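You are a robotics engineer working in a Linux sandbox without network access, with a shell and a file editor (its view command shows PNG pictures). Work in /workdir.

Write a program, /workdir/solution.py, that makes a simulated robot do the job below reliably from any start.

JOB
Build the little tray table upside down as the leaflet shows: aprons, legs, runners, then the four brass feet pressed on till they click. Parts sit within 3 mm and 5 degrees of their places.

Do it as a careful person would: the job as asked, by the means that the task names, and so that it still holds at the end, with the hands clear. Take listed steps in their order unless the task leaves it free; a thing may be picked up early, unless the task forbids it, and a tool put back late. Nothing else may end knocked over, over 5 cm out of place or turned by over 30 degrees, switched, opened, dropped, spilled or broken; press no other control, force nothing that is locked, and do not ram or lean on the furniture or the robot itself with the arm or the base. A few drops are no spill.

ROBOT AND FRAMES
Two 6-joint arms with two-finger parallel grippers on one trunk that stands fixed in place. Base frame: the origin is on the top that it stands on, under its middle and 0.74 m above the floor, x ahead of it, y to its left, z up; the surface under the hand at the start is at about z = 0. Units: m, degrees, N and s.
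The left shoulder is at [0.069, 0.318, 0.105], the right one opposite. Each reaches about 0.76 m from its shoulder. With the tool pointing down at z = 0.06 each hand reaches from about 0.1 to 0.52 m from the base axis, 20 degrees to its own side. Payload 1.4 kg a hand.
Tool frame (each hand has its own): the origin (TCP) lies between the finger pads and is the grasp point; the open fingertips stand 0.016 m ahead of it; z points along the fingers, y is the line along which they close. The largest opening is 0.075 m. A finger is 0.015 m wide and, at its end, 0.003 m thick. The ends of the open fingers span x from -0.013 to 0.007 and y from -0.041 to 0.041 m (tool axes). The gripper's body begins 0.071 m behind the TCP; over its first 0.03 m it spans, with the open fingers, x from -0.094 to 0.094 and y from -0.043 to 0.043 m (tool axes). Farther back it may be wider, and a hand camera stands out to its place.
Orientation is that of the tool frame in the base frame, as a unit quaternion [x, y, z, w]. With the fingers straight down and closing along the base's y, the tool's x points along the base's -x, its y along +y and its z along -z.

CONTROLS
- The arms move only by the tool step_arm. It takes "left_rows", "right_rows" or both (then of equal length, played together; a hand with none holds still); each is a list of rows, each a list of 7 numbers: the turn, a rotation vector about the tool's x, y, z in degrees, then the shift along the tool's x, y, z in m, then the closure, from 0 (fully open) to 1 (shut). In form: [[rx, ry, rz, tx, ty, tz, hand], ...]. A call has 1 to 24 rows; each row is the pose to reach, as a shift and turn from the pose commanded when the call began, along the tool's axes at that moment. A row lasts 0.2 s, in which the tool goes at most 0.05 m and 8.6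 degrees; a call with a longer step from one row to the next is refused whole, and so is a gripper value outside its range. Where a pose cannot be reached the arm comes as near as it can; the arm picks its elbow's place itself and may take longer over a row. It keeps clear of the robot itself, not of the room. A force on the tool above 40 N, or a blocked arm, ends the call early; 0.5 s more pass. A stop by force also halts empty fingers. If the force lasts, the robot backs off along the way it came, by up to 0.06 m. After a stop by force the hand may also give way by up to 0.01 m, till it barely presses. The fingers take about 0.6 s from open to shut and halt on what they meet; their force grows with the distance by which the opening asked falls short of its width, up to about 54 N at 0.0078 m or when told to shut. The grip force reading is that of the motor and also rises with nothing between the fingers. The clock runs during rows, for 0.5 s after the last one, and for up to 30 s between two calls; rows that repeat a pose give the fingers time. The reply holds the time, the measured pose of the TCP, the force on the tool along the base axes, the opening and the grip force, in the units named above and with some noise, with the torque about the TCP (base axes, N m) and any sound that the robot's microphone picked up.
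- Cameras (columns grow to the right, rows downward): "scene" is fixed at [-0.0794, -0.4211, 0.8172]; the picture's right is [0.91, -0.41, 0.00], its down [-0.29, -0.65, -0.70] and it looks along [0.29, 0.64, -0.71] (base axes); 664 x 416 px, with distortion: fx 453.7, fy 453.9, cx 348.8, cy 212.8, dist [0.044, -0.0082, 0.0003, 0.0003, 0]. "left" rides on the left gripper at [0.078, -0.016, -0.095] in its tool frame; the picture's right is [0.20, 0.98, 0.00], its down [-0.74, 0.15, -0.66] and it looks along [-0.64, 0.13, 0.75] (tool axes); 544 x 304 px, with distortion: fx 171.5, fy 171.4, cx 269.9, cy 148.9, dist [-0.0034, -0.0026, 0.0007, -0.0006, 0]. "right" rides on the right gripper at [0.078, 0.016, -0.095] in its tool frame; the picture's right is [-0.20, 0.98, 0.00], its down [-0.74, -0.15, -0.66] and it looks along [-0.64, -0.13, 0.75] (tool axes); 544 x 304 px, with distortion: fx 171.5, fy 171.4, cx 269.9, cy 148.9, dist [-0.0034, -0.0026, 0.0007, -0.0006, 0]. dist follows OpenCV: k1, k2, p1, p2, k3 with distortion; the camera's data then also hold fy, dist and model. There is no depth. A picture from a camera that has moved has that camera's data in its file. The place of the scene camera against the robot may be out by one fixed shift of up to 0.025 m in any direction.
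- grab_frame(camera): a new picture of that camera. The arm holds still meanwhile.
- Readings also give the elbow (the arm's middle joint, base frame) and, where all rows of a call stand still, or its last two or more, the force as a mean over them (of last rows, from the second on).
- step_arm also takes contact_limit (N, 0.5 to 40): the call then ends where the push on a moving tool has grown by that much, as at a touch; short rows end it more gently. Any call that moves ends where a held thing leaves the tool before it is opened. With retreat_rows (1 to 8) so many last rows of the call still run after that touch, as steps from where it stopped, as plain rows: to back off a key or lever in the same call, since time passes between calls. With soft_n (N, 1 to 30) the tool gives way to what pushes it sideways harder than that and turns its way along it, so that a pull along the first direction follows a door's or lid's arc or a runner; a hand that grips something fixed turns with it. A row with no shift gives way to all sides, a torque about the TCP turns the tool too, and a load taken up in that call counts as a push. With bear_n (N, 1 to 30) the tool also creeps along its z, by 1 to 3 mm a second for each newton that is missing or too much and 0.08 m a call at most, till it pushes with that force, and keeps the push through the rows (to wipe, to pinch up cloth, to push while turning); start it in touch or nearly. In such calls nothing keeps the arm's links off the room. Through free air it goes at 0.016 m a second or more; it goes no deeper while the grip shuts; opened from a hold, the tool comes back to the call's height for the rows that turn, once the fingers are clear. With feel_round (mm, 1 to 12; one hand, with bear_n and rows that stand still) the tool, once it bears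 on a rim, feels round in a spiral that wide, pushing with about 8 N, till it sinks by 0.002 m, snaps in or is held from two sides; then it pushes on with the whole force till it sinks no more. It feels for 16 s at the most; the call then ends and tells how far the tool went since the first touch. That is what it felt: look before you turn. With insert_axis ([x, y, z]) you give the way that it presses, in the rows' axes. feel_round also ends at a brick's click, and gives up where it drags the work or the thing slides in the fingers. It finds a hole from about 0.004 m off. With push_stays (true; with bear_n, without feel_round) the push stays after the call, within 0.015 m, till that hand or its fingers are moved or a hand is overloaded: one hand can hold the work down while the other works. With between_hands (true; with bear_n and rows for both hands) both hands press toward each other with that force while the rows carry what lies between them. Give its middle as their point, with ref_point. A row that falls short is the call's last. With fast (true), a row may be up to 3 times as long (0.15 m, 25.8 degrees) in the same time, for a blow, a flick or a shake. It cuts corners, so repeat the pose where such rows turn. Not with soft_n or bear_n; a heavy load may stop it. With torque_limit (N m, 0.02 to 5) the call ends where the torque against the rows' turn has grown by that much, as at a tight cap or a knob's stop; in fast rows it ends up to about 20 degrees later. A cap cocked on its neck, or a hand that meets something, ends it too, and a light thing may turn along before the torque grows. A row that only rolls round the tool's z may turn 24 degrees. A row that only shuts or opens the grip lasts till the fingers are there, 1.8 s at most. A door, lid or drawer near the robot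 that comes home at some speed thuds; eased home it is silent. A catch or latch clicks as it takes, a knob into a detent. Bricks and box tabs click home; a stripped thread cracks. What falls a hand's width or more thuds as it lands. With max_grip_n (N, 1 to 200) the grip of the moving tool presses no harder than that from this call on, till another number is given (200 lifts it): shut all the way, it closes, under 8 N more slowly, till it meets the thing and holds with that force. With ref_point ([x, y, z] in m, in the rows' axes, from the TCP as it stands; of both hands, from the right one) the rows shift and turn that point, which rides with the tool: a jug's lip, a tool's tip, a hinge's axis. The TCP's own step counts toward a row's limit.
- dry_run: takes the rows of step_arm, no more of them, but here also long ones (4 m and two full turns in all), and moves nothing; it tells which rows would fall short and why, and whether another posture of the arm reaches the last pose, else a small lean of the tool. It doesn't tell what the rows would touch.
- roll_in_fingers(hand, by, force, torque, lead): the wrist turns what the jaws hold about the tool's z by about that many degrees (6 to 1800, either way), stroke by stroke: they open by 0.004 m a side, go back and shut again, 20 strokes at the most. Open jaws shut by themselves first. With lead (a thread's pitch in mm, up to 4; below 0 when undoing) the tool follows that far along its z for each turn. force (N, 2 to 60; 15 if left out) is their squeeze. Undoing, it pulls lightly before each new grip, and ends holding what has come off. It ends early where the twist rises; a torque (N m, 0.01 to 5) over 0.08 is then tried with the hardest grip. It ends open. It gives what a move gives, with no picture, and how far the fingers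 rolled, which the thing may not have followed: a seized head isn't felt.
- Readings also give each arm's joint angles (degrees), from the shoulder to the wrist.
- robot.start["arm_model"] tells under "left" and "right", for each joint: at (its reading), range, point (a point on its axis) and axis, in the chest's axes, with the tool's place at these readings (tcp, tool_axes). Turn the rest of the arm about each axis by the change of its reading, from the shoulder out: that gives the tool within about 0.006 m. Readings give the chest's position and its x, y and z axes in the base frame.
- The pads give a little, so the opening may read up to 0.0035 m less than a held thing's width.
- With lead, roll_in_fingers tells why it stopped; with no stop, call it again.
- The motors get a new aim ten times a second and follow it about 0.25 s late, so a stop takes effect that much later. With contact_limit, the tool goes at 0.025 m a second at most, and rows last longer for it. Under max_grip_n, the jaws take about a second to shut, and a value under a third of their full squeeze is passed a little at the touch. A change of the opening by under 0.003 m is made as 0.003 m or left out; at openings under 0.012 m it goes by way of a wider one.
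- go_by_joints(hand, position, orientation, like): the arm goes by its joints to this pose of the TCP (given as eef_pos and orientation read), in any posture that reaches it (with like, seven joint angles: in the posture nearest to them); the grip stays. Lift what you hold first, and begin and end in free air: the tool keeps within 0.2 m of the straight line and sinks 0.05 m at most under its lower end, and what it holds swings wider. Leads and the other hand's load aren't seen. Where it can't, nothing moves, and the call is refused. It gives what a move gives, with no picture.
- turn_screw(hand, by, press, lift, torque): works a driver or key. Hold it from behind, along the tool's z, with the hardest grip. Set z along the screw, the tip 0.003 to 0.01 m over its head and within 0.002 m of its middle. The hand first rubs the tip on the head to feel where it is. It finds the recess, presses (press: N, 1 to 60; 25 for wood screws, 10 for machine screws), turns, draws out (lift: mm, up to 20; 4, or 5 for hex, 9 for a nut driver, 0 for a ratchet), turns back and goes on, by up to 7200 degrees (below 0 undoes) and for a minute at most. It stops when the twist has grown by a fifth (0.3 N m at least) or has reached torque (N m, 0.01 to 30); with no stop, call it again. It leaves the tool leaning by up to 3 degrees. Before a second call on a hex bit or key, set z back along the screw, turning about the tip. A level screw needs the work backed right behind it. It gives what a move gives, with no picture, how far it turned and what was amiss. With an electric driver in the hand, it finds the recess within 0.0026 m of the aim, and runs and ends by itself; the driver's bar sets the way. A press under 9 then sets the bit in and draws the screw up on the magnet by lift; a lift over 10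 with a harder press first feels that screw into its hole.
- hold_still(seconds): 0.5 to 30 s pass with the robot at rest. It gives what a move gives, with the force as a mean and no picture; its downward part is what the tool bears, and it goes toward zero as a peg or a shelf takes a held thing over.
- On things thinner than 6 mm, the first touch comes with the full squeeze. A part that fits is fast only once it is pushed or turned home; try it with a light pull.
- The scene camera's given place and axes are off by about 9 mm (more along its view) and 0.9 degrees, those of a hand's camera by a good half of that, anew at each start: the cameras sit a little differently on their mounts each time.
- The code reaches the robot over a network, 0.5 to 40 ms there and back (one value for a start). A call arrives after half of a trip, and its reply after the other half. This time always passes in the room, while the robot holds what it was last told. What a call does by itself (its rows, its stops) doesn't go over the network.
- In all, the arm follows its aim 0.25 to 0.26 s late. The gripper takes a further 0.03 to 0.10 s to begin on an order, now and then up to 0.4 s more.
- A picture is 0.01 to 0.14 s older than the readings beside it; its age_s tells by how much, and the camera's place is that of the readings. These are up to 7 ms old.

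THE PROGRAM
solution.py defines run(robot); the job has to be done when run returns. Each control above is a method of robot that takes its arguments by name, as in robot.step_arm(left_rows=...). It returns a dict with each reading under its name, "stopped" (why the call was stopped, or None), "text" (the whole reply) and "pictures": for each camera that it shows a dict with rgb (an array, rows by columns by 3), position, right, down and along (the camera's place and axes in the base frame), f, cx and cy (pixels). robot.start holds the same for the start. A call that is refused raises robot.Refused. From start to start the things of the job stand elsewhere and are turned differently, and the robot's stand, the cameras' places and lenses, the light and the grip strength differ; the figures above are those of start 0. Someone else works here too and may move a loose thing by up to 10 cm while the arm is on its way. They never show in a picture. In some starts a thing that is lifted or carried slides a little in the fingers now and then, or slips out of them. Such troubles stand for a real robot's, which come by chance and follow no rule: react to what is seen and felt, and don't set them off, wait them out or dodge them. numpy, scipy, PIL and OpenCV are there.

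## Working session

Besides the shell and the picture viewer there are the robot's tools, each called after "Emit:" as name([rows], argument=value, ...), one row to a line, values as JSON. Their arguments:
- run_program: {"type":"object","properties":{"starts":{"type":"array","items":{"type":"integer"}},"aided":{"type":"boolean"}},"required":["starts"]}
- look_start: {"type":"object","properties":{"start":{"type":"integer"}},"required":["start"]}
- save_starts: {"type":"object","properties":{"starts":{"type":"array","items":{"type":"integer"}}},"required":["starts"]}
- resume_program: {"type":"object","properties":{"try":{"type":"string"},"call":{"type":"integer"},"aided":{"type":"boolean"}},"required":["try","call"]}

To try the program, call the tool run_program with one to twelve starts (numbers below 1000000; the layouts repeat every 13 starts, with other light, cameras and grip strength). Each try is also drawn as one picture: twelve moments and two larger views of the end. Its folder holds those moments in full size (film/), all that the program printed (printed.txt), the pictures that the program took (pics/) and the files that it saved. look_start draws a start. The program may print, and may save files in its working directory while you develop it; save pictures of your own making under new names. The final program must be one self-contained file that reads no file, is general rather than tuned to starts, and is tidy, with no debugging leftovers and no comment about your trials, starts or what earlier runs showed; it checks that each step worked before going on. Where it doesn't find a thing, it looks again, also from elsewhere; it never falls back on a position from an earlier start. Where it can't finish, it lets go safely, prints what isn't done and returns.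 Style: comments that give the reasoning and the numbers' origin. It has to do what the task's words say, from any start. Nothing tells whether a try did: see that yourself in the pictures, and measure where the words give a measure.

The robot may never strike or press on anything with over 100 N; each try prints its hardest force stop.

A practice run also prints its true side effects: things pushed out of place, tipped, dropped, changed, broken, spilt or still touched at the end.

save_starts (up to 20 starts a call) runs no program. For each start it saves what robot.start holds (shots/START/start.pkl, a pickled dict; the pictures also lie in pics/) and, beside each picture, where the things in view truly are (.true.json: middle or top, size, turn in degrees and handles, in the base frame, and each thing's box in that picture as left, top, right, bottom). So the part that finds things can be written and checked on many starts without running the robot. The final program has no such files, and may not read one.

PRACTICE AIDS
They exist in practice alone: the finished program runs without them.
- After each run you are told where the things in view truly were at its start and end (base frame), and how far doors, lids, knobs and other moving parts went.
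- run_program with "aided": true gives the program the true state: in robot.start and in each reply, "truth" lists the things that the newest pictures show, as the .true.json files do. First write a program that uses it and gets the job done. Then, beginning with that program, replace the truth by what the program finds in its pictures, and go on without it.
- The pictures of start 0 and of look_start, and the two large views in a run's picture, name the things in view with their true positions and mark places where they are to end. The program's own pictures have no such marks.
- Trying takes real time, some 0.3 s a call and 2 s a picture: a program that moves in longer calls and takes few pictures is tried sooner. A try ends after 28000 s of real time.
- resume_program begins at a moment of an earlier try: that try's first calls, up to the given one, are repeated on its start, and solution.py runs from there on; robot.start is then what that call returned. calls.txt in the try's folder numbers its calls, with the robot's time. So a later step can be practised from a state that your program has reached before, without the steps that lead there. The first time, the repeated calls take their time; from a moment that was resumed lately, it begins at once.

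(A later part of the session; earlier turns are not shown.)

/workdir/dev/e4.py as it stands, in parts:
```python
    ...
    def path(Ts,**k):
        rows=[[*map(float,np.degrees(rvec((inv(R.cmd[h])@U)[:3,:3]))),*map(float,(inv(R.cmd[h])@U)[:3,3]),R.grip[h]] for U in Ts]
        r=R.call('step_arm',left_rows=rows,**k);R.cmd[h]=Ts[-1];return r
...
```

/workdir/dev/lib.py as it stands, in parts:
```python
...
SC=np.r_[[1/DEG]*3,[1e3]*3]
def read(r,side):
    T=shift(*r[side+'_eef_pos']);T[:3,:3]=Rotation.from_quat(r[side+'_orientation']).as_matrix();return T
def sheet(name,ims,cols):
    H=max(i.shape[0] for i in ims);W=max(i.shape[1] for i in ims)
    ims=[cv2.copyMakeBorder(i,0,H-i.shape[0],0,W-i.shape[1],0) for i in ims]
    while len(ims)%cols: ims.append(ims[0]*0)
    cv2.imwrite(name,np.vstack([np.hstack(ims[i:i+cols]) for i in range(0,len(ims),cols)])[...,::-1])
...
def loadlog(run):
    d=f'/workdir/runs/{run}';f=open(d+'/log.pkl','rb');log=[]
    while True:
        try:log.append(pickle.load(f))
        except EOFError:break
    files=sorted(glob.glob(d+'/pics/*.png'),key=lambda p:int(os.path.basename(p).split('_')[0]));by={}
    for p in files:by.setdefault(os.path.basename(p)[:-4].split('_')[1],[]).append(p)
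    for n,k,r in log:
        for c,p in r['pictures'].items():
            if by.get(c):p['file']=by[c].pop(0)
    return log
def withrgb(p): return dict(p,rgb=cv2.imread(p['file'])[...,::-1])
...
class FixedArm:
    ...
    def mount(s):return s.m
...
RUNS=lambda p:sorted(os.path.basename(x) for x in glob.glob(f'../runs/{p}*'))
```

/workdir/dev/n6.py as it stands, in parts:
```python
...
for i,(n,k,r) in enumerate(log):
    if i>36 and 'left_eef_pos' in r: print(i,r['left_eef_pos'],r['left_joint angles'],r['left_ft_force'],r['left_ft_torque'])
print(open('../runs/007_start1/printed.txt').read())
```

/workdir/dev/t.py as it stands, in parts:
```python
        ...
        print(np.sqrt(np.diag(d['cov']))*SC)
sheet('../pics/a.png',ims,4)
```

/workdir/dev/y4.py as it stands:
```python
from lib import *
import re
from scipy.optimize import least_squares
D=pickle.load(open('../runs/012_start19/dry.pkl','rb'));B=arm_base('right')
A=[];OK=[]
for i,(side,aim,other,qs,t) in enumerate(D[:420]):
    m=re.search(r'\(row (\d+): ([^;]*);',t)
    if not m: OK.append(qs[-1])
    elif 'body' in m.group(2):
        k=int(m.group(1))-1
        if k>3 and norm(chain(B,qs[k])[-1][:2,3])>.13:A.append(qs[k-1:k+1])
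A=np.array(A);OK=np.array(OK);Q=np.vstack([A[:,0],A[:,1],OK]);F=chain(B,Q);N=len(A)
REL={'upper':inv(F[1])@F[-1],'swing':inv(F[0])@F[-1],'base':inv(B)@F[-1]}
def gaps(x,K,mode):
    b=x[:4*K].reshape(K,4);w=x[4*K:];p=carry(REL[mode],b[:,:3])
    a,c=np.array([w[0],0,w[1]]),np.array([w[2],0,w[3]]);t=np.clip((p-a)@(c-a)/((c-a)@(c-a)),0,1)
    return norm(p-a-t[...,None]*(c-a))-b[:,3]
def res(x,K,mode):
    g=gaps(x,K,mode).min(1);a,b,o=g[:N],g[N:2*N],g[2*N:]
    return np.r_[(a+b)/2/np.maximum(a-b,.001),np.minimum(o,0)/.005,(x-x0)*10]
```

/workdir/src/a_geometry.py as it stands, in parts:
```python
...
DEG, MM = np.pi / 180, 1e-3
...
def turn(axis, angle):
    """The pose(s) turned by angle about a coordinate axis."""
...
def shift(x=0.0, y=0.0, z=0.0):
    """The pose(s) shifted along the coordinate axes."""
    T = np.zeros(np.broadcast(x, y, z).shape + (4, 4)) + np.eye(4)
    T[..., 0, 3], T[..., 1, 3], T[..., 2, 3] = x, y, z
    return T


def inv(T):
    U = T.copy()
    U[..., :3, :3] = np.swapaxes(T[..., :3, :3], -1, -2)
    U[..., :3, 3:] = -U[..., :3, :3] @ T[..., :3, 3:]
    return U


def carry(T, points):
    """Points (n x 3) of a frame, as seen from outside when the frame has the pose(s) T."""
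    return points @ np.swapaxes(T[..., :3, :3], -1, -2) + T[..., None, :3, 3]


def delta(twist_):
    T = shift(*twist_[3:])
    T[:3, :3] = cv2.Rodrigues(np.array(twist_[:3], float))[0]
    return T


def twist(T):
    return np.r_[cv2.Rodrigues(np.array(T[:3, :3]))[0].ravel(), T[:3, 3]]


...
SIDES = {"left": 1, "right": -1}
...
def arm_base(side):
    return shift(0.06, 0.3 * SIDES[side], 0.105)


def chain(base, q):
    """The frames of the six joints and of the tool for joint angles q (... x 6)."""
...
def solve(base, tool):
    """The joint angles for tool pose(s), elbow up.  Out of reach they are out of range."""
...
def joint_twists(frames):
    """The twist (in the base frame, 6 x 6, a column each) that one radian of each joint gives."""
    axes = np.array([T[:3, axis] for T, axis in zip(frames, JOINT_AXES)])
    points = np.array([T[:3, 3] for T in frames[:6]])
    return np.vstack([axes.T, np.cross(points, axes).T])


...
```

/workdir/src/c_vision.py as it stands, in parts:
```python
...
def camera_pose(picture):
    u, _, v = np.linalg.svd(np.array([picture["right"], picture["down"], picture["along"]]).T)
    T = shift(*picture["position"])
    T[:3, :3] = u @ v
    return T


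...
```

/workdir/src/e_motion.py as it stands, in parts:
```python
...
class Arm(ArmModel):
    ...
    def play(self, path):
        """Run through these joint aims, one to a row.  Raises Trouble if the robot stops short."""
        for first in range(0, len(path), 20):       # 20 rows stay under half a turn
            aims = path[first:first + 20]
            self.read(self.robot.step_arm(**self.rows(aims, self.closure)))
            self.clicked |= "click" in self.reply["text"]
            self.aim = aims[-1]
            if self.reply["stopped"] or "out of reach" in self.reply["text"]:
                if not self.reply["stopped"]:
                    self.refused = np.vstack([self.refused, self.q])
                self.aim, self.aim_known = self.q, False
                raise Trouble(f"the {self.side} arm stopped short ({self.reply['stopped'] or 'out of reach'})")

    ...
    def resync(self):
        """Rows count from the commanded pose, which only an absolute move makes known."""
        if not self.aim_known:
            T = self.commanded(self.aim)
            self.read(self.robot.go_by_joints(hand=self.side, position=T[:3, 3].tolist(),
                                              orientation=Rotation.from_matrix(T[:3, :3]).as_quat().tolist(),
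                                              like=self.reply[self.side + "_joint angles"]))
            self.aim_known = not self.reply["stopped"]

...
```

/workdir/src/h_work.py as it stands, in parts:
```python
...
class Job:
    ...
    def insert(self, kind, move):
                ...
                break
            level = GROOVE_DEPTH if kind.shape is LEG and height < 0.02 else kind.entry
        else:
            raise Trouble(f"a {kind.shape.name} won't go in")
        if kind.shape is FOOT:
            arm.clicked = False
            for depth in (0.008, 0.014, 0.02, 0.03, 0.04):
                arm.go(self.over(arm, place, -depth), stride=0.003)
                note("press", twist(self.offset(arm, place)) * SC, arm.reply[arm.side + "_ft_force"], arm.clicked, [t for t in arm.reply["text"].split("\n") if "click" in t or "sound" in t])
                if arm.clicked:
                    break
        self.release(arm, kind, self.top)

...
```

View /workdir/start0/pics/000_scene.png

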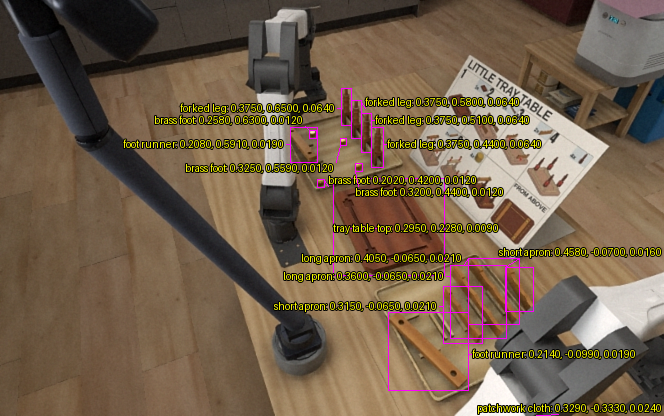

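```bash
cd /workdir && cat runs/013_start13/log.txt | head -150
```

```text
  48   64.4 surveyed ['patchwork cloth', 'leg tray', 'flat bamboo basket', 'apron tray', 'tray table leaflet'] 15
  48   64.4 MOVE long apron left [ 0.3602 -0.0652  0.005 ] [0.    0.066 0.011] True 0.93 [  0.    -5.     0.    43.39   0.   -27.96]
      pic 21 left w15.9
        fit long apron  130 q0.51 s0.8   [-0.   0.   0.1 -0.5 -0.3 -0. ]
      pic 22 left w15.9
        fit long apron  177 q0.37 s3.2   [ 0.1 -0.1 -0.   0.   1.9  0.2]
      pic 23 left w15.9
        fit long apron  160 q0.47 s1.1   [ 0.  -0.  -0.  -0.1  0.5  0.1]
      pic 24 left w7.3
        fit long apron held 63 q0.53 s1.4   [-0.2 -0.   0.1  0.4  0.   0.2]
      pic 25 left w7.3
        fit top  369 q0.89 s4.1   [-0.2 -0.3  0.1 -0.5 -1.4  0.5]
        fit long apron held 63 q0.66 s0.7   [-0.1  0.  -0.   0.1 -0.   0. ]
  65  101.7 read [-0.14  0.06  0.04 -0.32 -0.64  8.98] [ 0.0192  0.0629  0.1653 -0.0916  0.0385  0.0238]
      pic 26 left w7.3
        fit top  355 q0.89 s1.5   [ 0.   0.   0.  -0.3 -0.2  0.2]
        fit long apron held 65 q0.64 s0.5   [-0.  0.  0.  0.  0.  0.]
  66  101.7 seen [-0.31  0.07  0.12 -1.19 -1.07  8.85] 1.75
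  67  105.1 read [-0.28  0.01 -0.26  0.17 -1.69  8.99] [-0.0542  0.0175  0.2186  0.0644 -0.0283 -0.2015]
      pic 27 left w7.3
        fit top  356 q0.90 s1.9   [ 0.  -0.  -0.1  0.3 -0.1  0.2]
        fit long apron held 65 q0.67 s0.5   [-0.  0.  0.  0.  0.  0.]
  68  105.1 seen [-0.39  0.05 -0.07 -1.01 -1.96  9.12] 2.32
  69  108.5 lowered 0 [ 0.04  0.19 -0.25  0.95 -0.28  1.63]
  70  110.8 down [ 0.27 -0.04  0.01 -0.08  0.4  -1.1 ]
      pic 28 left w7.3
        fit top  343 q0.91 s1.5   [ 0.  -0.   0.1 -0.4  0.1 -0.1]
        fit long apron held 35 q0.67 s0.3   [-0.  0.  0.  0.  0.  0.]
  71  110.8 seen [ 0.22  0.06 -0.03 -0.25 -0.04 -0.93]
      pic 29 left w16.3
        fit top  369 q0.92 s2.0   [0.1 0.  0.  0.  0.6 0.1]
        fit long apron  105 q0.53 s0.5   [ 0.2  0.2  0.  -0.   0.2  0.1]
  76  116.3 released [ 0.41  0.23  0.01 -0.3  66.13 10.23]
  76  116.3 MOVE long apron left [ 0.4051 -0.0647  0.0049] [ 0.    -0.066  0.011] True 1.56 [  0.   -10.     0.    44.78   0.   -28.3 ]
      pic 30 left w16.3
        fit long apron  135 q0.28 s2.1   [ 0.1 -0.1 -0.3  1.5  0.3  0.2]
      pic 31 left w16.3
        fit long apron  177 q0.40 s1.4   [ 0.  -0.   0.  -0.5  0.9  0.2]
      pic 32 left w16.3
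        fit long apron  168 q0.38 s0.9   [ 0.  -0.   0.1 -0.2  0.4  0.2]
      pic 33 left w7.3
        fit long apron held 59 q0.64 s0.4 MOVED  [-0.  -0.2 -0.   0.8  0.   0.9]
      pic 34 left w7.3
        fit top  219 q0.88 s1.7   [-0.1  0.   0.1 -0.8 -0.1 -0.2]
        fit long apron held 59 q0.52 s0.5   [-0.   0.   0.   0.1  0.1 -0.1]
  91  141.6 read [-0.31  0.13  0.13 -0.05 -0.49  9.2 ] [-0.1098  0.2737 -0.0005  0.0039  0.0945  0.2442]
      pic 35 left w7.3
        fit top  196 q0.89 s0.9   [ 0.   0.  -0.1  0.3  0.  -0. ]
        fit long apron held 59 q0.69 s0.6   [-0.   0.   0.   0.1 -0.  -0.2]
  92  141.6 seen [-0.42  0.16  0.39 -1.17 -1.06  9.13] 2.1
  93  145.0 read [-0.24  0.22  0.16 -0.36 -1.17  8.3 ] [-0.1452  0.0783  0.3219 -0.185   0.1943  0.3064]
      pic 36 left w7.3
        fit top  197 q0.87 s0.8   [-0.   0.  -0.   0.1 -0.1 -0.1]
        fit long apron held 33 q0.74 s0.7   [ 0.   0.   0.   0.1 -0.  -0.2]
  94  145.0 seen [-0.32  0.22  0.26 -1.33 -1.62  8.36] 2.47
  95  148.2 lowered 0 [ 0.13  0.07 -0.18  0.09  0.21  1.58]
  96  150.6 down [ 0.514  -0.1461  0.1074 -0.0249  0.5627 -0.2545]
      pic 37 left w7.3
        fit top  191 q0.89 s2.3   [-0.   0.   0.2 -0.8  0.1 -0.2]
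        fit long apron held 30 q0.73 s0.6   [ 0.   0.   0.   0.1 -0.  -0.3]
  97  150.6 seen [ 0.4916 -0.0986 -0.033  -0.1013 -0.1129 -0.1163]
      pic 38 left w16.3
        fit top  293 q0.79 s0.8   [ 0.  -0.   0.   0.2 -0.   0. ]
        fit long apron  122 q0.52 s0.7   [-0.1  0.3  0.3 -0.2  0.3 -0.1]
 102  156.1 released [  0.39   0.18   0.27  -0.29 -65.79  10.74]
 102  156.1 MOVE short apron left [ 0.3147 -0.0648  0.005 ] [0.108 0.    0.011] True 0.96 [  0.    -5.     0.     1.39   0.   -27.96]
      pic 39 left w16.3
        fit short apron  119 q0.39 s0.8   [-0.  -0.  -0.   0.4 -0.6  0. ]
      pic 40 left w16.3
        fit short apron  127 q0.37 s1.2   [ 0.  -0.   0.1 -0.2  0.7  0.2]
      pic 41 left w16.3
        fit short apron  123 q0.44 s0.9   [ 0.  -0.   0.   0.2 -0.2  0.2]
      pic 42 left w7.2
        fit short apron held 60 q0.56 s1.4   [ 0.2 -0.   0.1  0.5  0.2  0. ]
      pic 43 left w7.2
        fit top  230 q0.88 s2.2   [ 0.1 -0.   0.2 -0.1  0.3  0.2]
        fit short apron held 60 q0.39 s0.4  BAD [ 0.  -0.   0.   0.1  0.  -0. ]
 116  178.9 read [ 0.09 -0.02  0.03  0.05  0.11  9.42] [-0.0314  0.0669  0.0573 -0.0972  0.0934  0.0544]
      pic 44 left w7.2
        fit top  193 q0.84 s1.7   [ 0.  -0.  -0.2  0.7  0.1  0. ]
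        fit short apron held 60 q0.53 s0.6   [ 0.1 -0.   0.1  0.1  0.1 -0. ]
 117  178.9 seen [ 0.16 -0.04  0.36  0.53  0.61  9.28] 1.13
 118  182.2 lowered 0 [ 0.13  0.08 -0.31 -0.43 -0.08  2.37]
 119  184.5 down [ 0.0189 -0.1572 -0.0794 -0.2449  0.0008 -0.2205]
      pic 45 left w7.2
        fit top  178 q0.84 s1.4   [ 0.   0.  -0.1  0.2  0.   0.2]
        fit short apron held 31 q0.48 s0.6   [ 0. -0.  0. -0. -0. -0.]
 120  184.5 seen [-0.0292 -0.0647 -0.0281 -0.1694 -0.0939 -0.223 ]
      pic 46 left w16.3
        fit top  83 q0.90 s1.9   [-0.  -0.  -0.2  0.9 -0.4 -0.1]
        fit short apron  98 q0.52 s0.5   [ 0.2 -0.1  0.  -0.2 -0.1 -0.1]
 125  190.0 released [  0.28  -0.04  89.99 108.22  -0.35  10.72]
 125  190.0 MOVE short apron right [ 0.4573 -0.0698 -0.    ] [0.16 0.1  0.  ] False 3.88 [  0.    -5.     0.     1.39   0.   -27.96]
      pic 47 right w15.5
        fit top  235 q0.67 s2.2   [-0.2 -0.   0.2 -0.6 -2.3  0.5]
        fit short apron  112 q0.46 s0.9   [-0.   0.  -0.1  0.2  0.6 -0.1]
      pic 48 right w15.5
        fit top  155 q0.72 s2.0   [-0.   0.  -0.1 -0.4  0.6  0.7]
        fit short apron  100 q0.50 s1.3   [-0.  -0.   0.1  0.6 -0.  -0. ]
      pic 49 right w15.5
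        fit top  115 q0.74 s1.7   [-0.  -0.  -0.  -0.5 -0.4  0.4]
        fit short apron  94 q0.47 s0.6   [-0.  -0.   0.  -0.  -0.2  0.1]
      pic 50 right w7.2
        fit top  162 q0.72 s1.2   [-0.   0.   0.1 -0.5 -1.   0.2]
        fit short apron held 59 q0.46 s0.8   [-0.2 -0.  -0.2  0.2 -0.1 -0. ]
      pic 51 right w7.2
        fit top  184 q0.64 s1.4   [ 0.  -0.   0.2 -0.6 -1.1  0.1]
        fit short apron held 59 q0.43 s0.5   [-0.1 -0.   0.   0.1 -0.  -0. ]
 142  225.3 put [-0.07 -0.16  0.08 -0.2  -0.12 -1.91]
      pic 52 right w16.3
        fit top  143 q0.51 s1.6  BAD [-0.  -0.  -0.2  0.8  1.7 -0.1]
        fit short apron  160 q0.58 s2.1   [-0.5 -0.2  0.1  0.7 -1.4  1.1]
 147  230.7 released [ -0.15  -0.72  90.21 160.79 100.46  -1.03]
 147  230.7 MOVE short apron left [ 0.1608  0.1005 -0.001 ] [-0.108  0.     0.011] True 1.09 [   7.85    0.   -179.83    1.39    0.    -27.96]
      pic 53 left w16.3
        fit top  106 q0.84 s1.7   [-0.   0.1  0.  -0.7 -0.3  0.1]
        fit short apron  124 q0.29 s0.7   [-0.  -0.  -0.1  0.3  0.1 -0.1]
      pic 54 left w16.3
        fit top  123 q0.71 s2.0   [ 0.   0.   0.2 -1.   0.2  0.3]
        fit short apron  124 q0.36 s0.5   [-0.2  0.1 -0.   0.   0.   0. ]
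      pic 55 left w16.3
        fit top  98 q0.82 s1.3   [ 0.   0.  -0.  -0.2 -0.1  0.2]
        fit short apron  124 q0.47 s0.5 MOVED  [-0.1  0.   0.8  0.1  1.1 -0. ]
      pic 56 left w7.3
        fit top  101 q0.85 s1.4   [-0.   0.1  0.1 -0.7  0.   0.1]
        fit short apron held 57 q0.42 s1.3   [-0.1  0.1  0.1 -0.5  0.  -0. ]
      pic 57 left w7.3
        fit top  69 q0.87 s1.5   [-0.  -0.   0.1 -0.5 -0.2  0.1]
        fit short apron held 57 q0.62 s1.2   [-0.   0.1  0.1 -0.1 -0.2 -0. ]
 166  270.4 read [-0.14 -0.19  0.04  0.9   0.11  9.24] [-0.0896  0.04    0.1885 -0.0645  0.1635  0.1416]
      pic 58 left w7.3
        fit top  59 q0.84 s1.8   [-0.1 -0.  -0.1  0.6 -0.4  0. ]
        fit short apron held 57 q0.61 s0.7   [-0.   0.   0.  -0.1 -0.1 -0. ]
 167  270.4 seen [-0.12 -0.24  0.39  0.76 -0.75  9.59] 1.39
 168  273.7 lowered 0 [-0.07  0.08  0.22  0.51 -0.2   0.8 ]
 169  276.0 down [-0.19  0.3   0.11  0.   -0.07 -1.58]
      pic 59 left w7.3
        fit top  54 q0.89 s1.3   [ 0.   0.  -0.   0.1  0.3 -0. ]
        fit short apron held 28 q0.55 s0.2   [ 0. -0.  0. -0. -0. -0.]
 170  276.0 seen [-0.12  0.2   0.17  0.14  0.12 -1.49]
      pic 60 left w16.3
        fit top  140 q0.91 s2.7   [ 0.1 -0.  -0.   1.   0.5  0.3]
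        fit short apron  102 q0.61 s0.8   [ 0.3  0.1 -0.1  0.4 -0.3  0.2]
 175  281.4 released [   0.36    0.15  -89.93 -108.13   -0.53    9.71]
 175  281.4 MOVE leg left [0.3751 0.4403 0.005 ] [0.082 0.066 0.011] True 0.1318008019355267 [  0.   10.    0.   -0.    0.  -73.5]
      pic 61 left w30.3
        fit top  196 q0.90 s0.8   [-0.  -0.  -0.1  0.4 -0.2 -0. ]
        fit leg  131 q0.49 s0.8   [-0.  -0.  -0.1  0.3  0.3  0. ]
      pic 62 left w30.3
        fit top  149 q0.91 s0.9   [-0.  -0.  -0.1  0.4 -0.1  0.1]
```

```bash
cd /workdir/dev && cat > k1.py <<'E'
# true places of the mounted parts over time, in the top's frame
from lib import *
def rel(T):
    top=[t for t in T if t['name']=='tray table top']
    return top
for run in sys.argv[1:]:
    log=loadlog(run);top=None;last={}
    print(run)
    for i,(n,k,r) in enumerate(log):
        if r.get('heard'):print(i,'heard',r['heard'])
        T=r.get('truth') or []
        if n!='grab_frame':continue
        for t in T:
            if t['name']=='tray table top':top=shift(*t['centre'])@turn(Z,t['yaw']*DEG)@shift(z=-.009)
        if top is None:continue
        for t in T:
            if t['name'] in('forked leg','foot runner','brass foot'):
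                p=carry(inv(top),np.array([t['centre']]))[0]*1e3
                zz={'forked leg':69.5,'foot runner':113,'brass foot':125.5}[t['name']]
                if abs(abs(p[0])-82)<8 and abs(p[2]-zz)<4 and abs(p[1])<75:
                    key=(t['name'],np.sign(p[0]),np.round(p[1]/66));e=p-(82*key[1],66*key[2],zz)
                    if key not in last or np.abs(e-last[key]).max()>1.1:
                        print(i,key[0],int(key[1]),int(key[2]),e.round(1),t.get('tilt'));last[key]=e
E
python3 k1.py 013_start19 013_start13 | head -120; grep -n "press\|MOVE " ../runs/013_start19/log.txt | tail -32
```

```text
013_start19
175 forked leg -1 -1 [0.8 0.4 0.5] 1
200 forked leg -1 1 [ 1.1 -0.6  0.5] 1
227 forked leg 1 -1 [-0.1 -0.4  0.5] 1
276 forked leg 1 1 [ 1.2 -0.4  0.5] 0
302 foot runner -1 0 [-0.  -0.6  0. ] 1
327 foot runner 1 0 [ 0.  -0.4  1. ] 1
356 foot runner -1 0 [-0.1 -3.6  0. ] 0
356 forked leg -1 -1 [ 0.8 -2.6  0.5] 2
358 foot runner -1 0 [-0.  -0.6  0. ] 0
358 forked leg -1 -1 [ 0.8 -0.6  0.5] 0
360 foot runner -1 0 [-0.1 -3.6  0. ] 0
360 forked leg -1 -1 [ 0.8 -2.6  0.5] 2
362 foot runner -1 0 [-0.  -0.6  0. ] 0
362 forked leg -1 -1 [ 0.8 -0.6  0.5] 0
366 foot runner -1 0 [-0.1 -3.6  0. ] 0
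366 forked leg -1 -1 [ 0.8 -2.6  0.5] 2
368 foot runner -1 0 [-0.  -0.6  0. ] 0
368 forked leg -1 -1 [ 0.8 -0.6  0.5] 0
372 foot runner -1 0 [-0.1 -3.6  0. ] 0
372 forked leg -1 -1 [ 0.8 -2.6  0.5] 2
374 foot runner -1 0 [-0.  -0.6  0. ] 0
376 foot runner -1 0 [-0.1 -3.6  0. ] 0
378 foot runner -1 0 [-0.  -0.6  0. ] 0
378 forked leg -1 -1 [ 0.8 -0.6  0.5] 0
380 foot runner -1 0 [-0.1 -3.6  0. ] 0
380 forked leg -1 1 [ 1.1 -2.6  0.5] 1
380 forked leg -1 -1 [ 0.8 -2.6  0.5] 2
013_start13
195 forked leg 1 1 [-0.5  0.4  0.5] 0
222 forked leg -1 1 [ 0.  -0.9  0.5] 0
248 forked leg 1 -1 [ 0.1 -0.1  0.5] 1
273 forked leg -1 -1 [ 0.5 -0.4  0.5] 0
297 foot runner -1 0 [ 0.8 -1.1  0. ] 0
322 foot runner 1 0 [ 0.4 -0.8  0. ] 1
347 brass foot -1 1 [ 0.  -0.9  1.5] 2
351 heard snap
376 brass foot -1 -1 [ 0.6 -1.4  1.5] 2
379 heard snap
404 brass foot 1 -1 [ 0.1 -0.1  1.5] 0
407 heard snap
433 brass foot 1 1 [0.5 0.4 1.5] 2
438 heard snap
2:  48   64.8 MOVE long apron right [ 0.3132 -0.5264  0.0049] [ 0.    -0.066  0.011] True 0.88 [  0.     5.     0.    40.61   0.   -27.96]
29:  73  109.7 MOVE long apron right [ 0.3575 -0.5248  0.005 ] [0.    0.066 0.011] True 1.82 [  0.    15.     0.    37.86   0.   -28.51]
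56:  96  146.1 MOVE short apron right [ 0.2681 -0.5282  0.005 ] [-0.108  0.     0.011] True 0.6973241456830357 [  0.     5.     0.    -1.39   0.   -27.96]
88: 125  187.2 MOVE short apron right [ 0.2233 -0.5301  0.005 ] [0.108 0.    0.011] True 5.36 [  0.    25.     0.    -6.76   0.   -28.54]
131: 156  238.2 MOVE leg right [ 0.3249 -0.0102  0.005 ] [-0.082 -0.066  0.011] True 0.3302387414509379 [  7.85   0.   179.83  -0.     0.   -73.5 ]
158: 180  280.5 MOVE leg right [0.3251 0.0593 0.005 ] [-0.082  0.066  0.011] True 0.75 [ 15.69   0.   179.32  -0.     0.   -73.5 ]
185: 207  328.5 MOVE leg right [0.3252 0.1299 0.005 ] [ 0.082 -0.066  0.011] True 2.38 [ 38.96   0.   175.73  -0.     0.   -73.5 ]
212: 232  372.7 MOVE leg left [0.3252 0.2005 0.005 ] [ 0.16 -0.1   0.  ] False 3.74 [  0.65   4.97 -14.99  -0.     0.   -73.5 ]
233: 256  414.8 MOVE leg right [ 0.1589 -0.1002 -0.0005] [0.082 0.066 0.011] True 1.38 [  0.65   4.97 -14.99  -0.     0.   -73.5 ]
264: 281  460.7 MOVE runner right [ 0.1426 -0.5177  0.0129] [-0.082  0.     0.107] True 0.6172166050724881 [  0.    10.     0.    13.22   0.   -18.8 ]
296: 307  501.7 MOVE runner left [0.2114 0.0949 0.0102] [0.082 0.    0.107] True 5.22 [ 46.59   0.   173.87 -43.    -0.   -18.86]
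326: 332  544.1 MOVE foot right [ 0.3759 -0.0176  0.005 ] [-0.082 -0.066  0.119] True 1.13 [  7.85   7.85 -89.75  -0.     2.78 -19.3 ]
```

```bash
cd /workdir/dev && sed -n 326,400p ../runs/013_start19/log.txt; cat > k2.py <<'E'
from lib import *
log=loadlog(sys.argv[1]);top=None;npic=0
for i,(n,k,r) in enumerate(log):
    T=r.get('truth') or []
    if n!='grab_frame':continue
    npic+=1
    for t in T:
        if t['name']=='tray table top':top=shift(*t['centre'])@turn(Z,t['yaw']*DEG)@shift(z=-.009)
    if int(sys.argv[2])<=i<=int(sys.argv[3]):
        print(i,npic,[(t['name'][:6],(carry(inv(top),np.array([t['centre']]))[0]*1e3).round(1).tolist(),t['tilt']) for t in T if t['name'] in('brass foot',) and t['centre'][2]>.05])
E
python3 k2.py 013_start19 335 382
```

```text
 332  544.1 MOVE foot right [ 0.3759 -0.0176  0.005 ] [-0.082 -0.066  0.119] True 1.13 [  7.85   7.85 -89.75  -0.     2.78 -19.3 ]
      pic 112 right w29.9
        fit top  85 q0.74 s2.9   [ 0.1 -0.   0.1 -0.1  1.8  0.4]
        fit foot  42 q0.61 s0.6   [-0.  -0.   0.   0.1  0.4  0. ]
      pic 113 right w29.9
        fit top  74 q0.71 s1.2   [ 0.  -0.   0.   0.1  0.4  0.2]
        fit foot  42 q0.65 s0.5   [-0.  -0.   0.   0.2  0.1  0.1]
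      pic 114 right w29.9
        fit top  49 q0.75 s0.5   [ 0.   0.  -0.1  0.   0.2  0. ]
        fit foot  42 q0.61 s1.2   [ 0.  -0.  -0.   0.1 -0.4 -0.1]
      pic 115 right w16.7
        fit top  79 q0.73 s2.3   [ 0.1 -0.  -0.   0.1  0.9  0.3]
        fit foot held 17 q0.87 s1.1   [ 0.   0.  -0.  -0.1  0.4  0.1]
      pic 116 right w16.7
        fit top  107 q0.89 s2.0   [ 0.   0.  -0.2 -0.5  0.9  0. ]
        fit foot held 17 q0.75 s0.6   [ 0.   0.  -0.  -0.   0.1  0. ]
 351  589.6 read [ 0.04 -0.17  0.02  0.22  0.61 11.56] [-0.1074  0.1068 -0.0208  0.1044 -0.0082  0.1268]
      pic 117 right w16.7
        fit top  107 q0.90 s0.9   [-0.   0.  -0.  -0.3  0.1  0. ]
        fit foot held 18 q0.67 s0.2   [ 0. -0.  0.  0.  0.  0.]
 352  589.6 seen [ 0.29 -0.14 -0.11 -0.84  1.51 11.87] 1.75
 353  593.1 read [-0.02 -0.25  0.1   0.66  0.41 11.91] [-0.1     0.117  -0.095   0.2497  0.0638  0.2033]
      pic 118 right w16.7
        fit top  106 q0.89 s0.7   [-0.   0.   0.1 -0.  -0.2  0. ]
        fit foot held 18 q0.74 s0.3   [ 0. -0.  0.  0.  0.  0.]
 354  593.1 seen [ 0.23 -0.24 -0.05 -0.46  1.28 12.2 ] 1.37
 355  596.3 lowered 0 [-1.03  0.48  0.02 -0.79 -2.54  8.93]
      pic 119 right w16.7
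        fit top  110 q0.88 s1.7   [ 0.  -0.  -0.   0.   0.6 -0. ]
        fit foot held 19 q0.56 s0.2   [ 0.  0. -0. -0.  0.  0.]
 356  596.3 seen [-0.82  0.58 -0.02 -1.5  -2.62  9.29]
 357  599.7 read [-0.03 -0.23  0.05 -0.07  0.72 11.69] [-0.1903  0.2249 -0.1508  0.1828  0.0704  0.2476]
      pic 120 right w16.7
        fit top  110 q0.90 s0.8   [-0.   0.  -0.1 -0.2  0.2  0. ]
        fit foot held 19 q0.64 s0.2   [ 0. -0. -0.  0.  0.  0.]
 358  599.7 seen [ 0.31 -0.2  -0.06 -0.52  1.13 11.81] 1.26
 359  603.0 lowered 1 [-1.36  0.47 -0.16 -0.77 -3.24  8.96]
      pic 121 right w16.7
        fit top  107 q0.89 s1.0   [ 0.  -0.   0.  -0.   0.3 -0. ]
        fit foot held 19 q0.49 s0.1   [ 0.  0. -0. -0.  0.  0.]
 360  603.0 seen [-1.07  0.59 -0.24 -1.61 -2.75  9.34]
 361  606.4 read [ 0.14 -0.23  0.05  0.17  0.62 10.99] [-0.054   0.1882 -0.0045  0.0768 -0.1022  0.1057]
      pic 122 right w16.7
        fit top  105 q0.90 s0.9   [-0.   0.   0.  -0.1 -0.2  0.1]
        fit foot held 19 q0.72 s0.2   [ 0. -0.  0.  0.  0.  0.]
 362  606.4 seen [ 0.43 -0.27  0.02 -0.56  1.6  11.21] 1.7
 363  609.8 read [ 0.02 -0.24 -0.    0.06  0.4  11.79] [-0.0886  0.2089 -0.1713  0.2124  0.022   0.0892]
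      pic 123 right w16.7
        fit top  112 q0.89 s0.5   [-0.   0.  -0.  -0.1 -0.   0. ]
        fit foot held 19 q0.64 s0.2   [ 0. -0. -0. -0.  0.  0.]
 364  609.8 seen [ 0.27 -0.23 -0.04 -0.74  0.6  11.85] 0.97
 365  613.0 lowered 2 [-0.84  0.49  0.17 -0.31 -2.21  8.9 ]
      pic 124 right w16.7
        fit top  112 q0.87 s1.9   [ 0.  -0.  -0.1  0.   0.7 -0. ]
        fit foot held 19 q0.51 s0.1   [ 0.  0. -0. -0.  0.  0.]
 366  613.0 seen [-0.62  0.53  0.01 -1.01 -2.19  9.19]
 367  616.5 read [ 0.16 -0.23 -0.03  0.13  0.8  11.68] [-0.0777  0.183  -0.1626  0.2371 -0.1213  0.0528]
      pic 125 right w16.7
        fit top  106 q0.90 s0.9   [-0.   0.   0.  -0.1 -0.3  0. ]
        fit foot held 19 q0.74 s0.2   [ 0. -0.  0.  0.  0.  0.]
 368  616.5 seen [ 0.43 -0.09 -0.1  -0.73  1.8  11.83] 1.97
 369  619.8 read [ 0.12 -0.14  0.14  0.41  0.11 11.07] [ 0.0464  0.0942  0.0797 -0.0082 -0.088   0.1015]
      pic 126 right w16.7
        fit top  106 q0.88 s1.1   [-0.  -0.   0.   0.1 -0.3  0. ]
        fit foot held 19 q0.69 s0.2   [ 0. -0.  0.  0.  0.  0.]
 370  619.8 seen [ 0.34 -0.15 -0.02 -0.31  1.05 11.51] 1.1
 371  623.1 lowered 3 [-0.73  0.59 -0.07 -0.59 -2.42  8.89]
      pic 127 right w16.7
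        fit top  114 q0.87 s1.5   [ 0.   0.  -0.  -0.1  0.5 -0. ]
        fit foot held 18 q0.79 s0.5 MOVED  [ 1.8 -0.   0.   0.1  0.3  0.1]
 372  623.1 seen [ 1.14  0.61 -0.11 -1.32 -2.3   9.23]
 373  626.5 read [ 0.13 -0.25  0.1  -0.06  0.3  11.62] [-0.0059  0.2841 -0.2452  0.2363 -0.091   0.1077]
      pic 128 right w16.7
        fit top  58 q0.91 s0.6   [-0.   0.  -0.  -0.1 -0.1  0.1]
        fit foot held 18 q0.66 s0.2   [ 0.4 -0.   0.   0.1  0.1 -0.1]
338 112 []
340 113 []
342 114 []
347 115 []
350 116 [('brass ', [-83.2, -65.6, 160.0], 1)]
352 117 [('brass ', [-82.1, -63.6, 137.0], 0)]
354 118 [('brass ', [-82.1, -64.6, 137.0], 0)]
356 119 [('brass ', [-83.2, -67.6, 135.0], 1)]
358 120 [('brass ', [-82.1, -64.6, 137.0], 0)]
360 121 [('brass ', [-83.2, -67.6, 135.0], 2)]
362 122 [('brass ', [-82.1, -63.6, 136.0], 0)]
364 123 [('brass ', [-82.1, -64.6, 137.0], 0)]
366 124 [('brass ', [-82.2, -67.6, 135.0], 1)]
368 125 [('brass ', [-82.1, -63.6, 137.0], 0)]
370 126 [('brass ', [-82.1, -64.6, 136.0], 0)]
372 127 [('brass ', [-83.2, -67.6, 135.0], 1)]
374 128 [('brass ', [-82.1, -64.6, 137.0], 2)]
376 129 [('brass ', [-84.2, -67.5, 135.0], 3)]
378 130 [('brass ', [-81.1, -64.6, 136.0], 2)]
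380 131 [('brass ', [-83.2, -68.6, 135.0], 3)]
381 132 [('brass ', [-83.2, -68.6, 135.0], 3)]
```

```bash
cd /workdir/dev && cat y6.py y5.py | head -60; python3 - <<'E'
from lib import *
log=loadlog('013_start14');P=[p for n,k,r in log if n=='grab_frame' for c,p in r['pictures'].items() if c!='scene']
ims=[withrgb(p)['rgb'].copy() for p in P[:20]]
for i,im in enumerate(ims):cv2.putText(im,str(i+1),(3,18),0,.7,(255,255,0),2)
sheet('../pics/a.png',ims,4)
E
```

```text
from lib import *
import re
D=pickle.load(open('../runs/012_start19/dry.pkl','rb'));B=arm_base('right')
pts=np.array([(-.023,0,-.047),(.092,.02,-.085)]);R=[];O=[]
for i,(side,aim,other,qs,t) in enumerate(D):
    m=re.search(r'\(row (\d+): ([^;]*);',t);k=int(m.group(1))-1 if m else -1
    T=chain(B,qs[k])[-1];p=carry(T,pts)
    if m and 'other' in m.group(2):print(i,(other/DEG).round(),(qs[k]/DEG).round(),(T[:3,3]*1e3).round())
    if norm(T[:2,3])<.2 and norm(T[:2,3]-[.06,-.3])>.2:
        if m and 'body' in m.group(2):R.append(np.r_[norm(p[:,:2]),p[:,2],T[:3,3],k]);
        elif not m:O.append(np.r_[norm(p[:,:2]),p[:,2]])
print((np.array(R)*1e3).round().astype(int));O=np.array(O)*1e3;print(O[O[:,0].argsort()[:8]].round(),O[O[:,1].argsort()[:12]].round())
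exec(open('y4.py').read())
T=inv(shift(.06,-.3))@F[-1]
def gaps(x,K):
    b=x[:4*K].reshape(K,4);w=x[4*K:];p=carry(T,b[:,:3])
    col=norm(p-np.stack([0*p[...,0]+w[0],0*p[...,0],np.minimum(p[...,2],w[1])],-1))
    pl=norm(p-np.stack([0*p[...,0]+w[2],np.clip(p[...,1],-w[3],w[3]),np.minimum(p[...,2],w[4])],-1))-w[5]
    return np.c_[col-b[:,3],pl-b[:,3]]
def res(x,K):
    g=gaps(x,K).min(1);a,b,o=g[:N],g[N:2*N],g[2*N:]
    return np.r_[(a+b)/2/np.maximum(a-b,.002),np.minimum(o,0)/.005,(x-x0)*20]
rng=np.random.default_rng(0)
for K in (2,3,4,6):
    best=None
    for t in range(24):
        b=np.array([(-.03,0,-.06,.11),(.09,0,-.09,.07),(0,0,0,.08),(-.04,0,-.12,.1),(0,-.04,-.03,.08),(0,.04,-.03,.08)][:K])+rng.normal(0,.015,(K,4))
        x0=np.r_[b.ravel(),np.array([0,.1,0,.06,.02,0.])+rng.normal(0,.02,6)]
        r=least_squares(res,x0,args=(K,),loss='soft_l1',x_scale=.01,max_nfev=60)
        if best is None or r.cost<best.cost:best=r
    x=best.x;G=gaps(x,K);g=G.min(1);print(K,round(best.cost,1),'rms rows',best.fun[:N].std().round(2),'refused',np.sort(g[N:2*N])[-6:].round(4),'ok',np.sort(np.r_[g[:N],g[2*N:]])[:6].round(4));print((x[:4*K].reshape(K,4)*1e3).round().tolist(),(x[4*K:]*1e3).round(),np.bincount(G[N:2*N].argmin(1)),flush=True)
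```

View /workdir/pics/a.png

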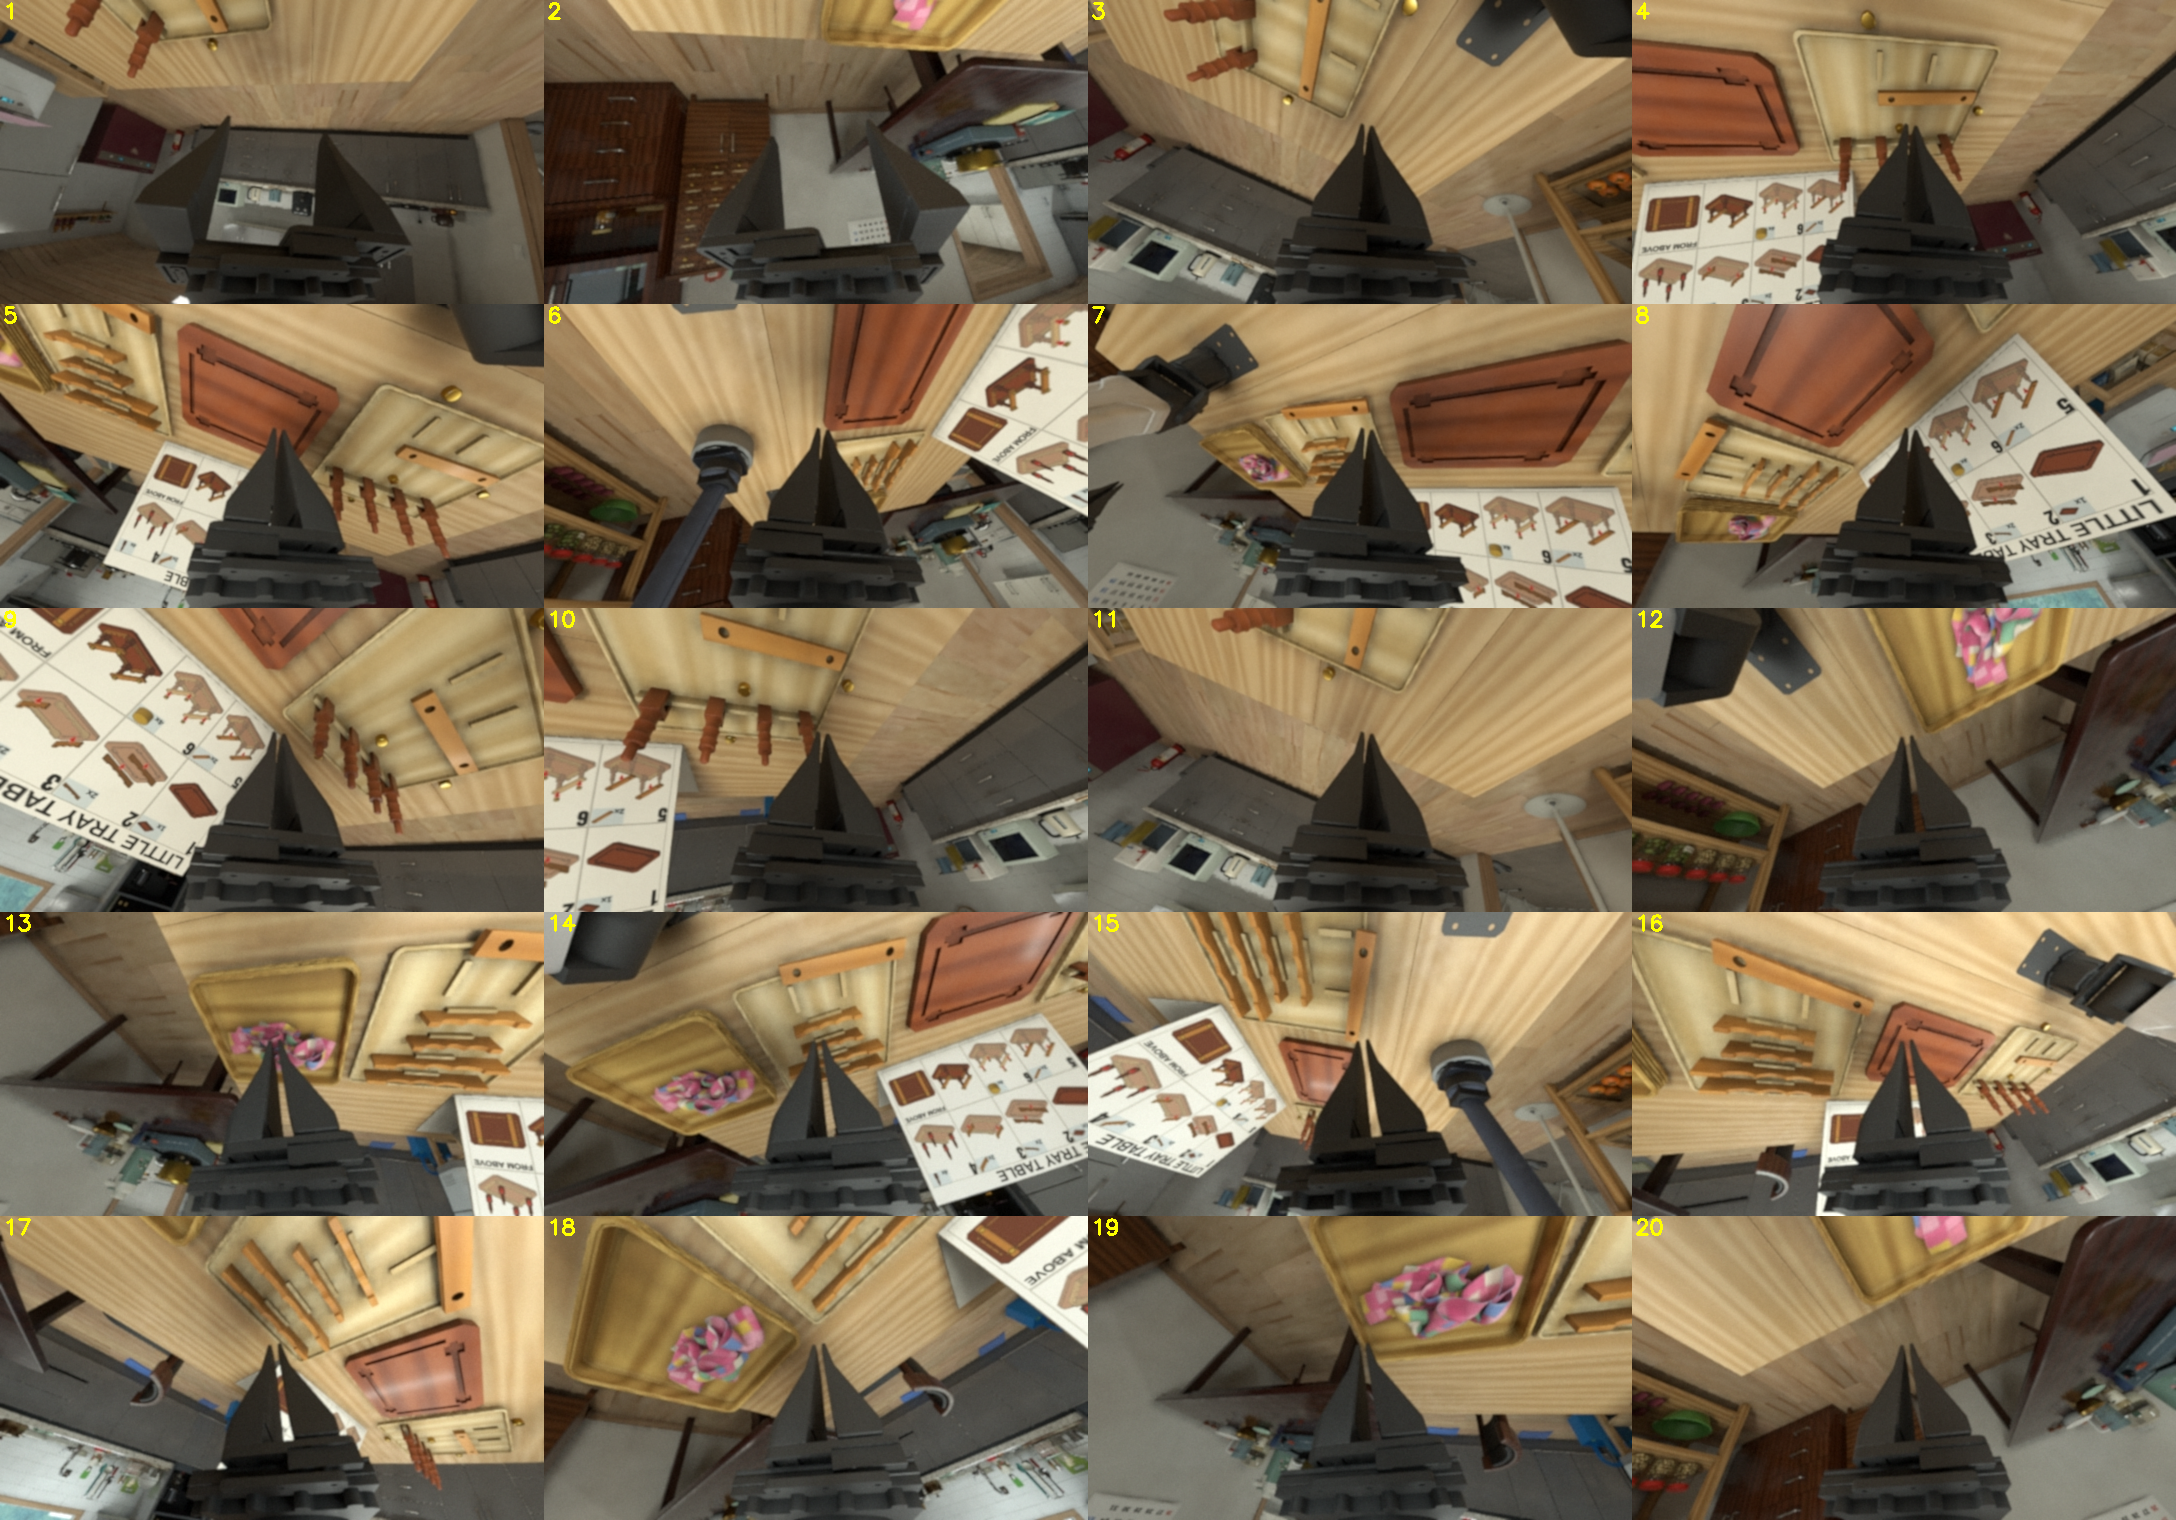

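```bash
cd /workdir/dev && cat > k3.py <<'E'
from lib import *
A=[];T=[];LAG=[]
for run in RUNS('013'):
    log=loadlog(run);aim={};st=log[0][2];mount={s:inv(read(st,s))@camera_pose(st['pictures'][s]) for s in SIDES};lastq={}
    for n,k,r in log:
        if n=='go_by_joints':
            P=shift(*k['position']);P[:3,:3]=Rotation.from_quat(k['orientation']).as_matrix();aim[k['hand']]=P
        if n=='step_arm':
            for s in SIDES:
                if s+'_rows' in k and s in aim:
                    aim[s]=aim[s]@delta(np.array(k[s+'_rows'][-1][:6])*np.repeat([DEG,1],3))
                    B=arm_base(s);q=solve(B,read(r,s));qa=solve(B,aim[s]);F=chain(B,q);p=F[-1][:3,3]
                    f=np.array(r[s+'_ft_force']);t=np.array(r[s+'_ft_torque'])+np.cross(p,f)
                    A.append(q-qa);T.append(joint_twists(F).T@np.r_[t,f]);lastq[s]=q
                    if r['stopped']:del aim[s]
        if n=='grab_frame' and k['camera'] in lastq:
            s=k['camera'];qc=solve(arm_base(s),camera_pose(r['pictures'][s])@inv(mount[s]))
            LAG.append(np.r_[(qc-lastq[s])/DEG,twist(inv(chain(arm_base(s),lastq[s])[-1])@chain(arm_base(s),qc)[-1])*SC])
A=np.array(A);T=np.array(T);print(len(A))
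for j in range(6):
    m=np.abs(A[:,j])<8*DEG
    big=m&(np.abs(A[:,j])>1.5*np.std(A[m,j]))
    print(j,'kp',(A[big,j]@T[big,j]/(A[big,j]@A[big,j])).round(1),'corr',np.corrcoef(A[m,j],T[m,j])[0,1].round(2),'mean',(A[m,j].mean()/DEG).round(3),'sd',(A[m,j].std()/DEG).round(2))
L=np.array(LAG);print(L.mean(0),L.std(0))
E
python3 k3.py; python3 - <<'E'
import sys;sys.path.insert(0,'/workdir/dev')
from lib import *
log=loadlog('013_start13')
print(log[351][2]['text']);print({k:v for k,v in log[351][2].items() if k not in('text','truth','pictures')});print([ (k,v) for k,v in log[350][2].items() if k=='heard'])
E
```

```text
1123
0 kp 2.3 corr 0.03 mean -0.023 sd 0.17
1 kp 84.1 corr 0.81 mean -0.077 sd 0.51
2 kp 75.7 corr 0.79 mean -0.069 sd 0.69
3 kp 5.7 corr 0.09 mean 0.077 sd 0.55
4 kp 3.9 corr 0.12 mean 0.011 sd 0.19
5 kp 3.2 corr 0.19 mean 0.02 sd 0.22
[ 0.0285 -0.0183 -0.0083  0.0145 -0.003  -0.0252  0.0148 -0.0219 -0.0051 -0.113   0.234  -0.065 ] [0.116  0.1569 0.2039 0.1287 0.105  0.1242 0.0987 0.0939 0.0633 0.5196 0.5441 0.2189]
clock: 585.5
left_eef_pos: [0.3668, 0.3037, 0.1352]
left_orientation: [0.022, 0.999, -0.012, 0.049]
left_ft_force: [1.4, -0.3, 17.9]
left_ft_torque: [-0.02, 0.09, -0.04]
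left_width: 0.0166
left_finger_force: 53.5
left_joint angles: [-1.1, 12.1, 0.0, 88.1, 74.2, 88.4, -3.5]
left_elbow: [0.135, 0.301, 0.363]
right_eef_pos: [0.0597, -0.5794, 0.2526]
right_orientation: [0.689, 0.692, -0.153, 0.152]
right_ft_force: [-0.6, -0.4, 0.2]
right_ft_torque: [0.0, -0.02, 0.03]
right_width: 0.0163
right_finger_force: 0.0
right_joint angles: [-90.0, -5.0, 0.0, 80.1, 80.0, 90.1, -0.1]
right_elbow: [0.06, -0.2971, 0.3679]
left joints allow a turn about the tool's z of: [120.0, -120.0]
chest position: [-0.0001, -0.0, 0.1051]
chest axes: [[1.0, 0.0, 0.0002], [0.0, 1.0, 0.0002], [-0.0002, -0.0002, 1.0]]
heard: snap
{'stopped': None, 'clock': 585.5, 'left_eef_pos': [0.3668, 0.3037, 0.1352], 'left_orientation': [0.022, 0.999, -0.012, 0.049], 'left_ft_force': [1.4, -0.3, 17.9], 'left_ft_torque': [-0.02, 0.09, -0.04], 'left_width': 0.0166, 'left_finger_force': 53.5, 'left_joint angles': [-1.1, 12.1, 0.0, 88.1, 74.2, 88.4, -3.5], 'left_elbow': [0.135, 0.301, 0.363], 'right_eef_pos': [0.0597, -0.5794, 0.2526], 'right_orientation': [0.689, 0.692, -0.153, 0.152], 'right_ft_force': [-0.6, -0.4, 0.2], 'right_ft_torque': [0.0, -0.02, 0.03], 'right_width': 0.0163, 'right_finger_force': 0.0, 'right_joint angles': [-90.0, -5.0, 0.0, 80.1, 80.0, 90.1, -0.1], 'right_elbow': [0.06, -0.2971, 0.3679], "left joints allow a turn about the tool's z of": [120.0, -120.0], 'chest position': [-0.0001, -0.0, 0.1051], 'chest axes': [[1.0, 0.0, 0.0002], [0.0, 1.0, 0.0002], [-0.0002, -0.0002, 1.0]], 'heard': 'snap'}
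[]
```

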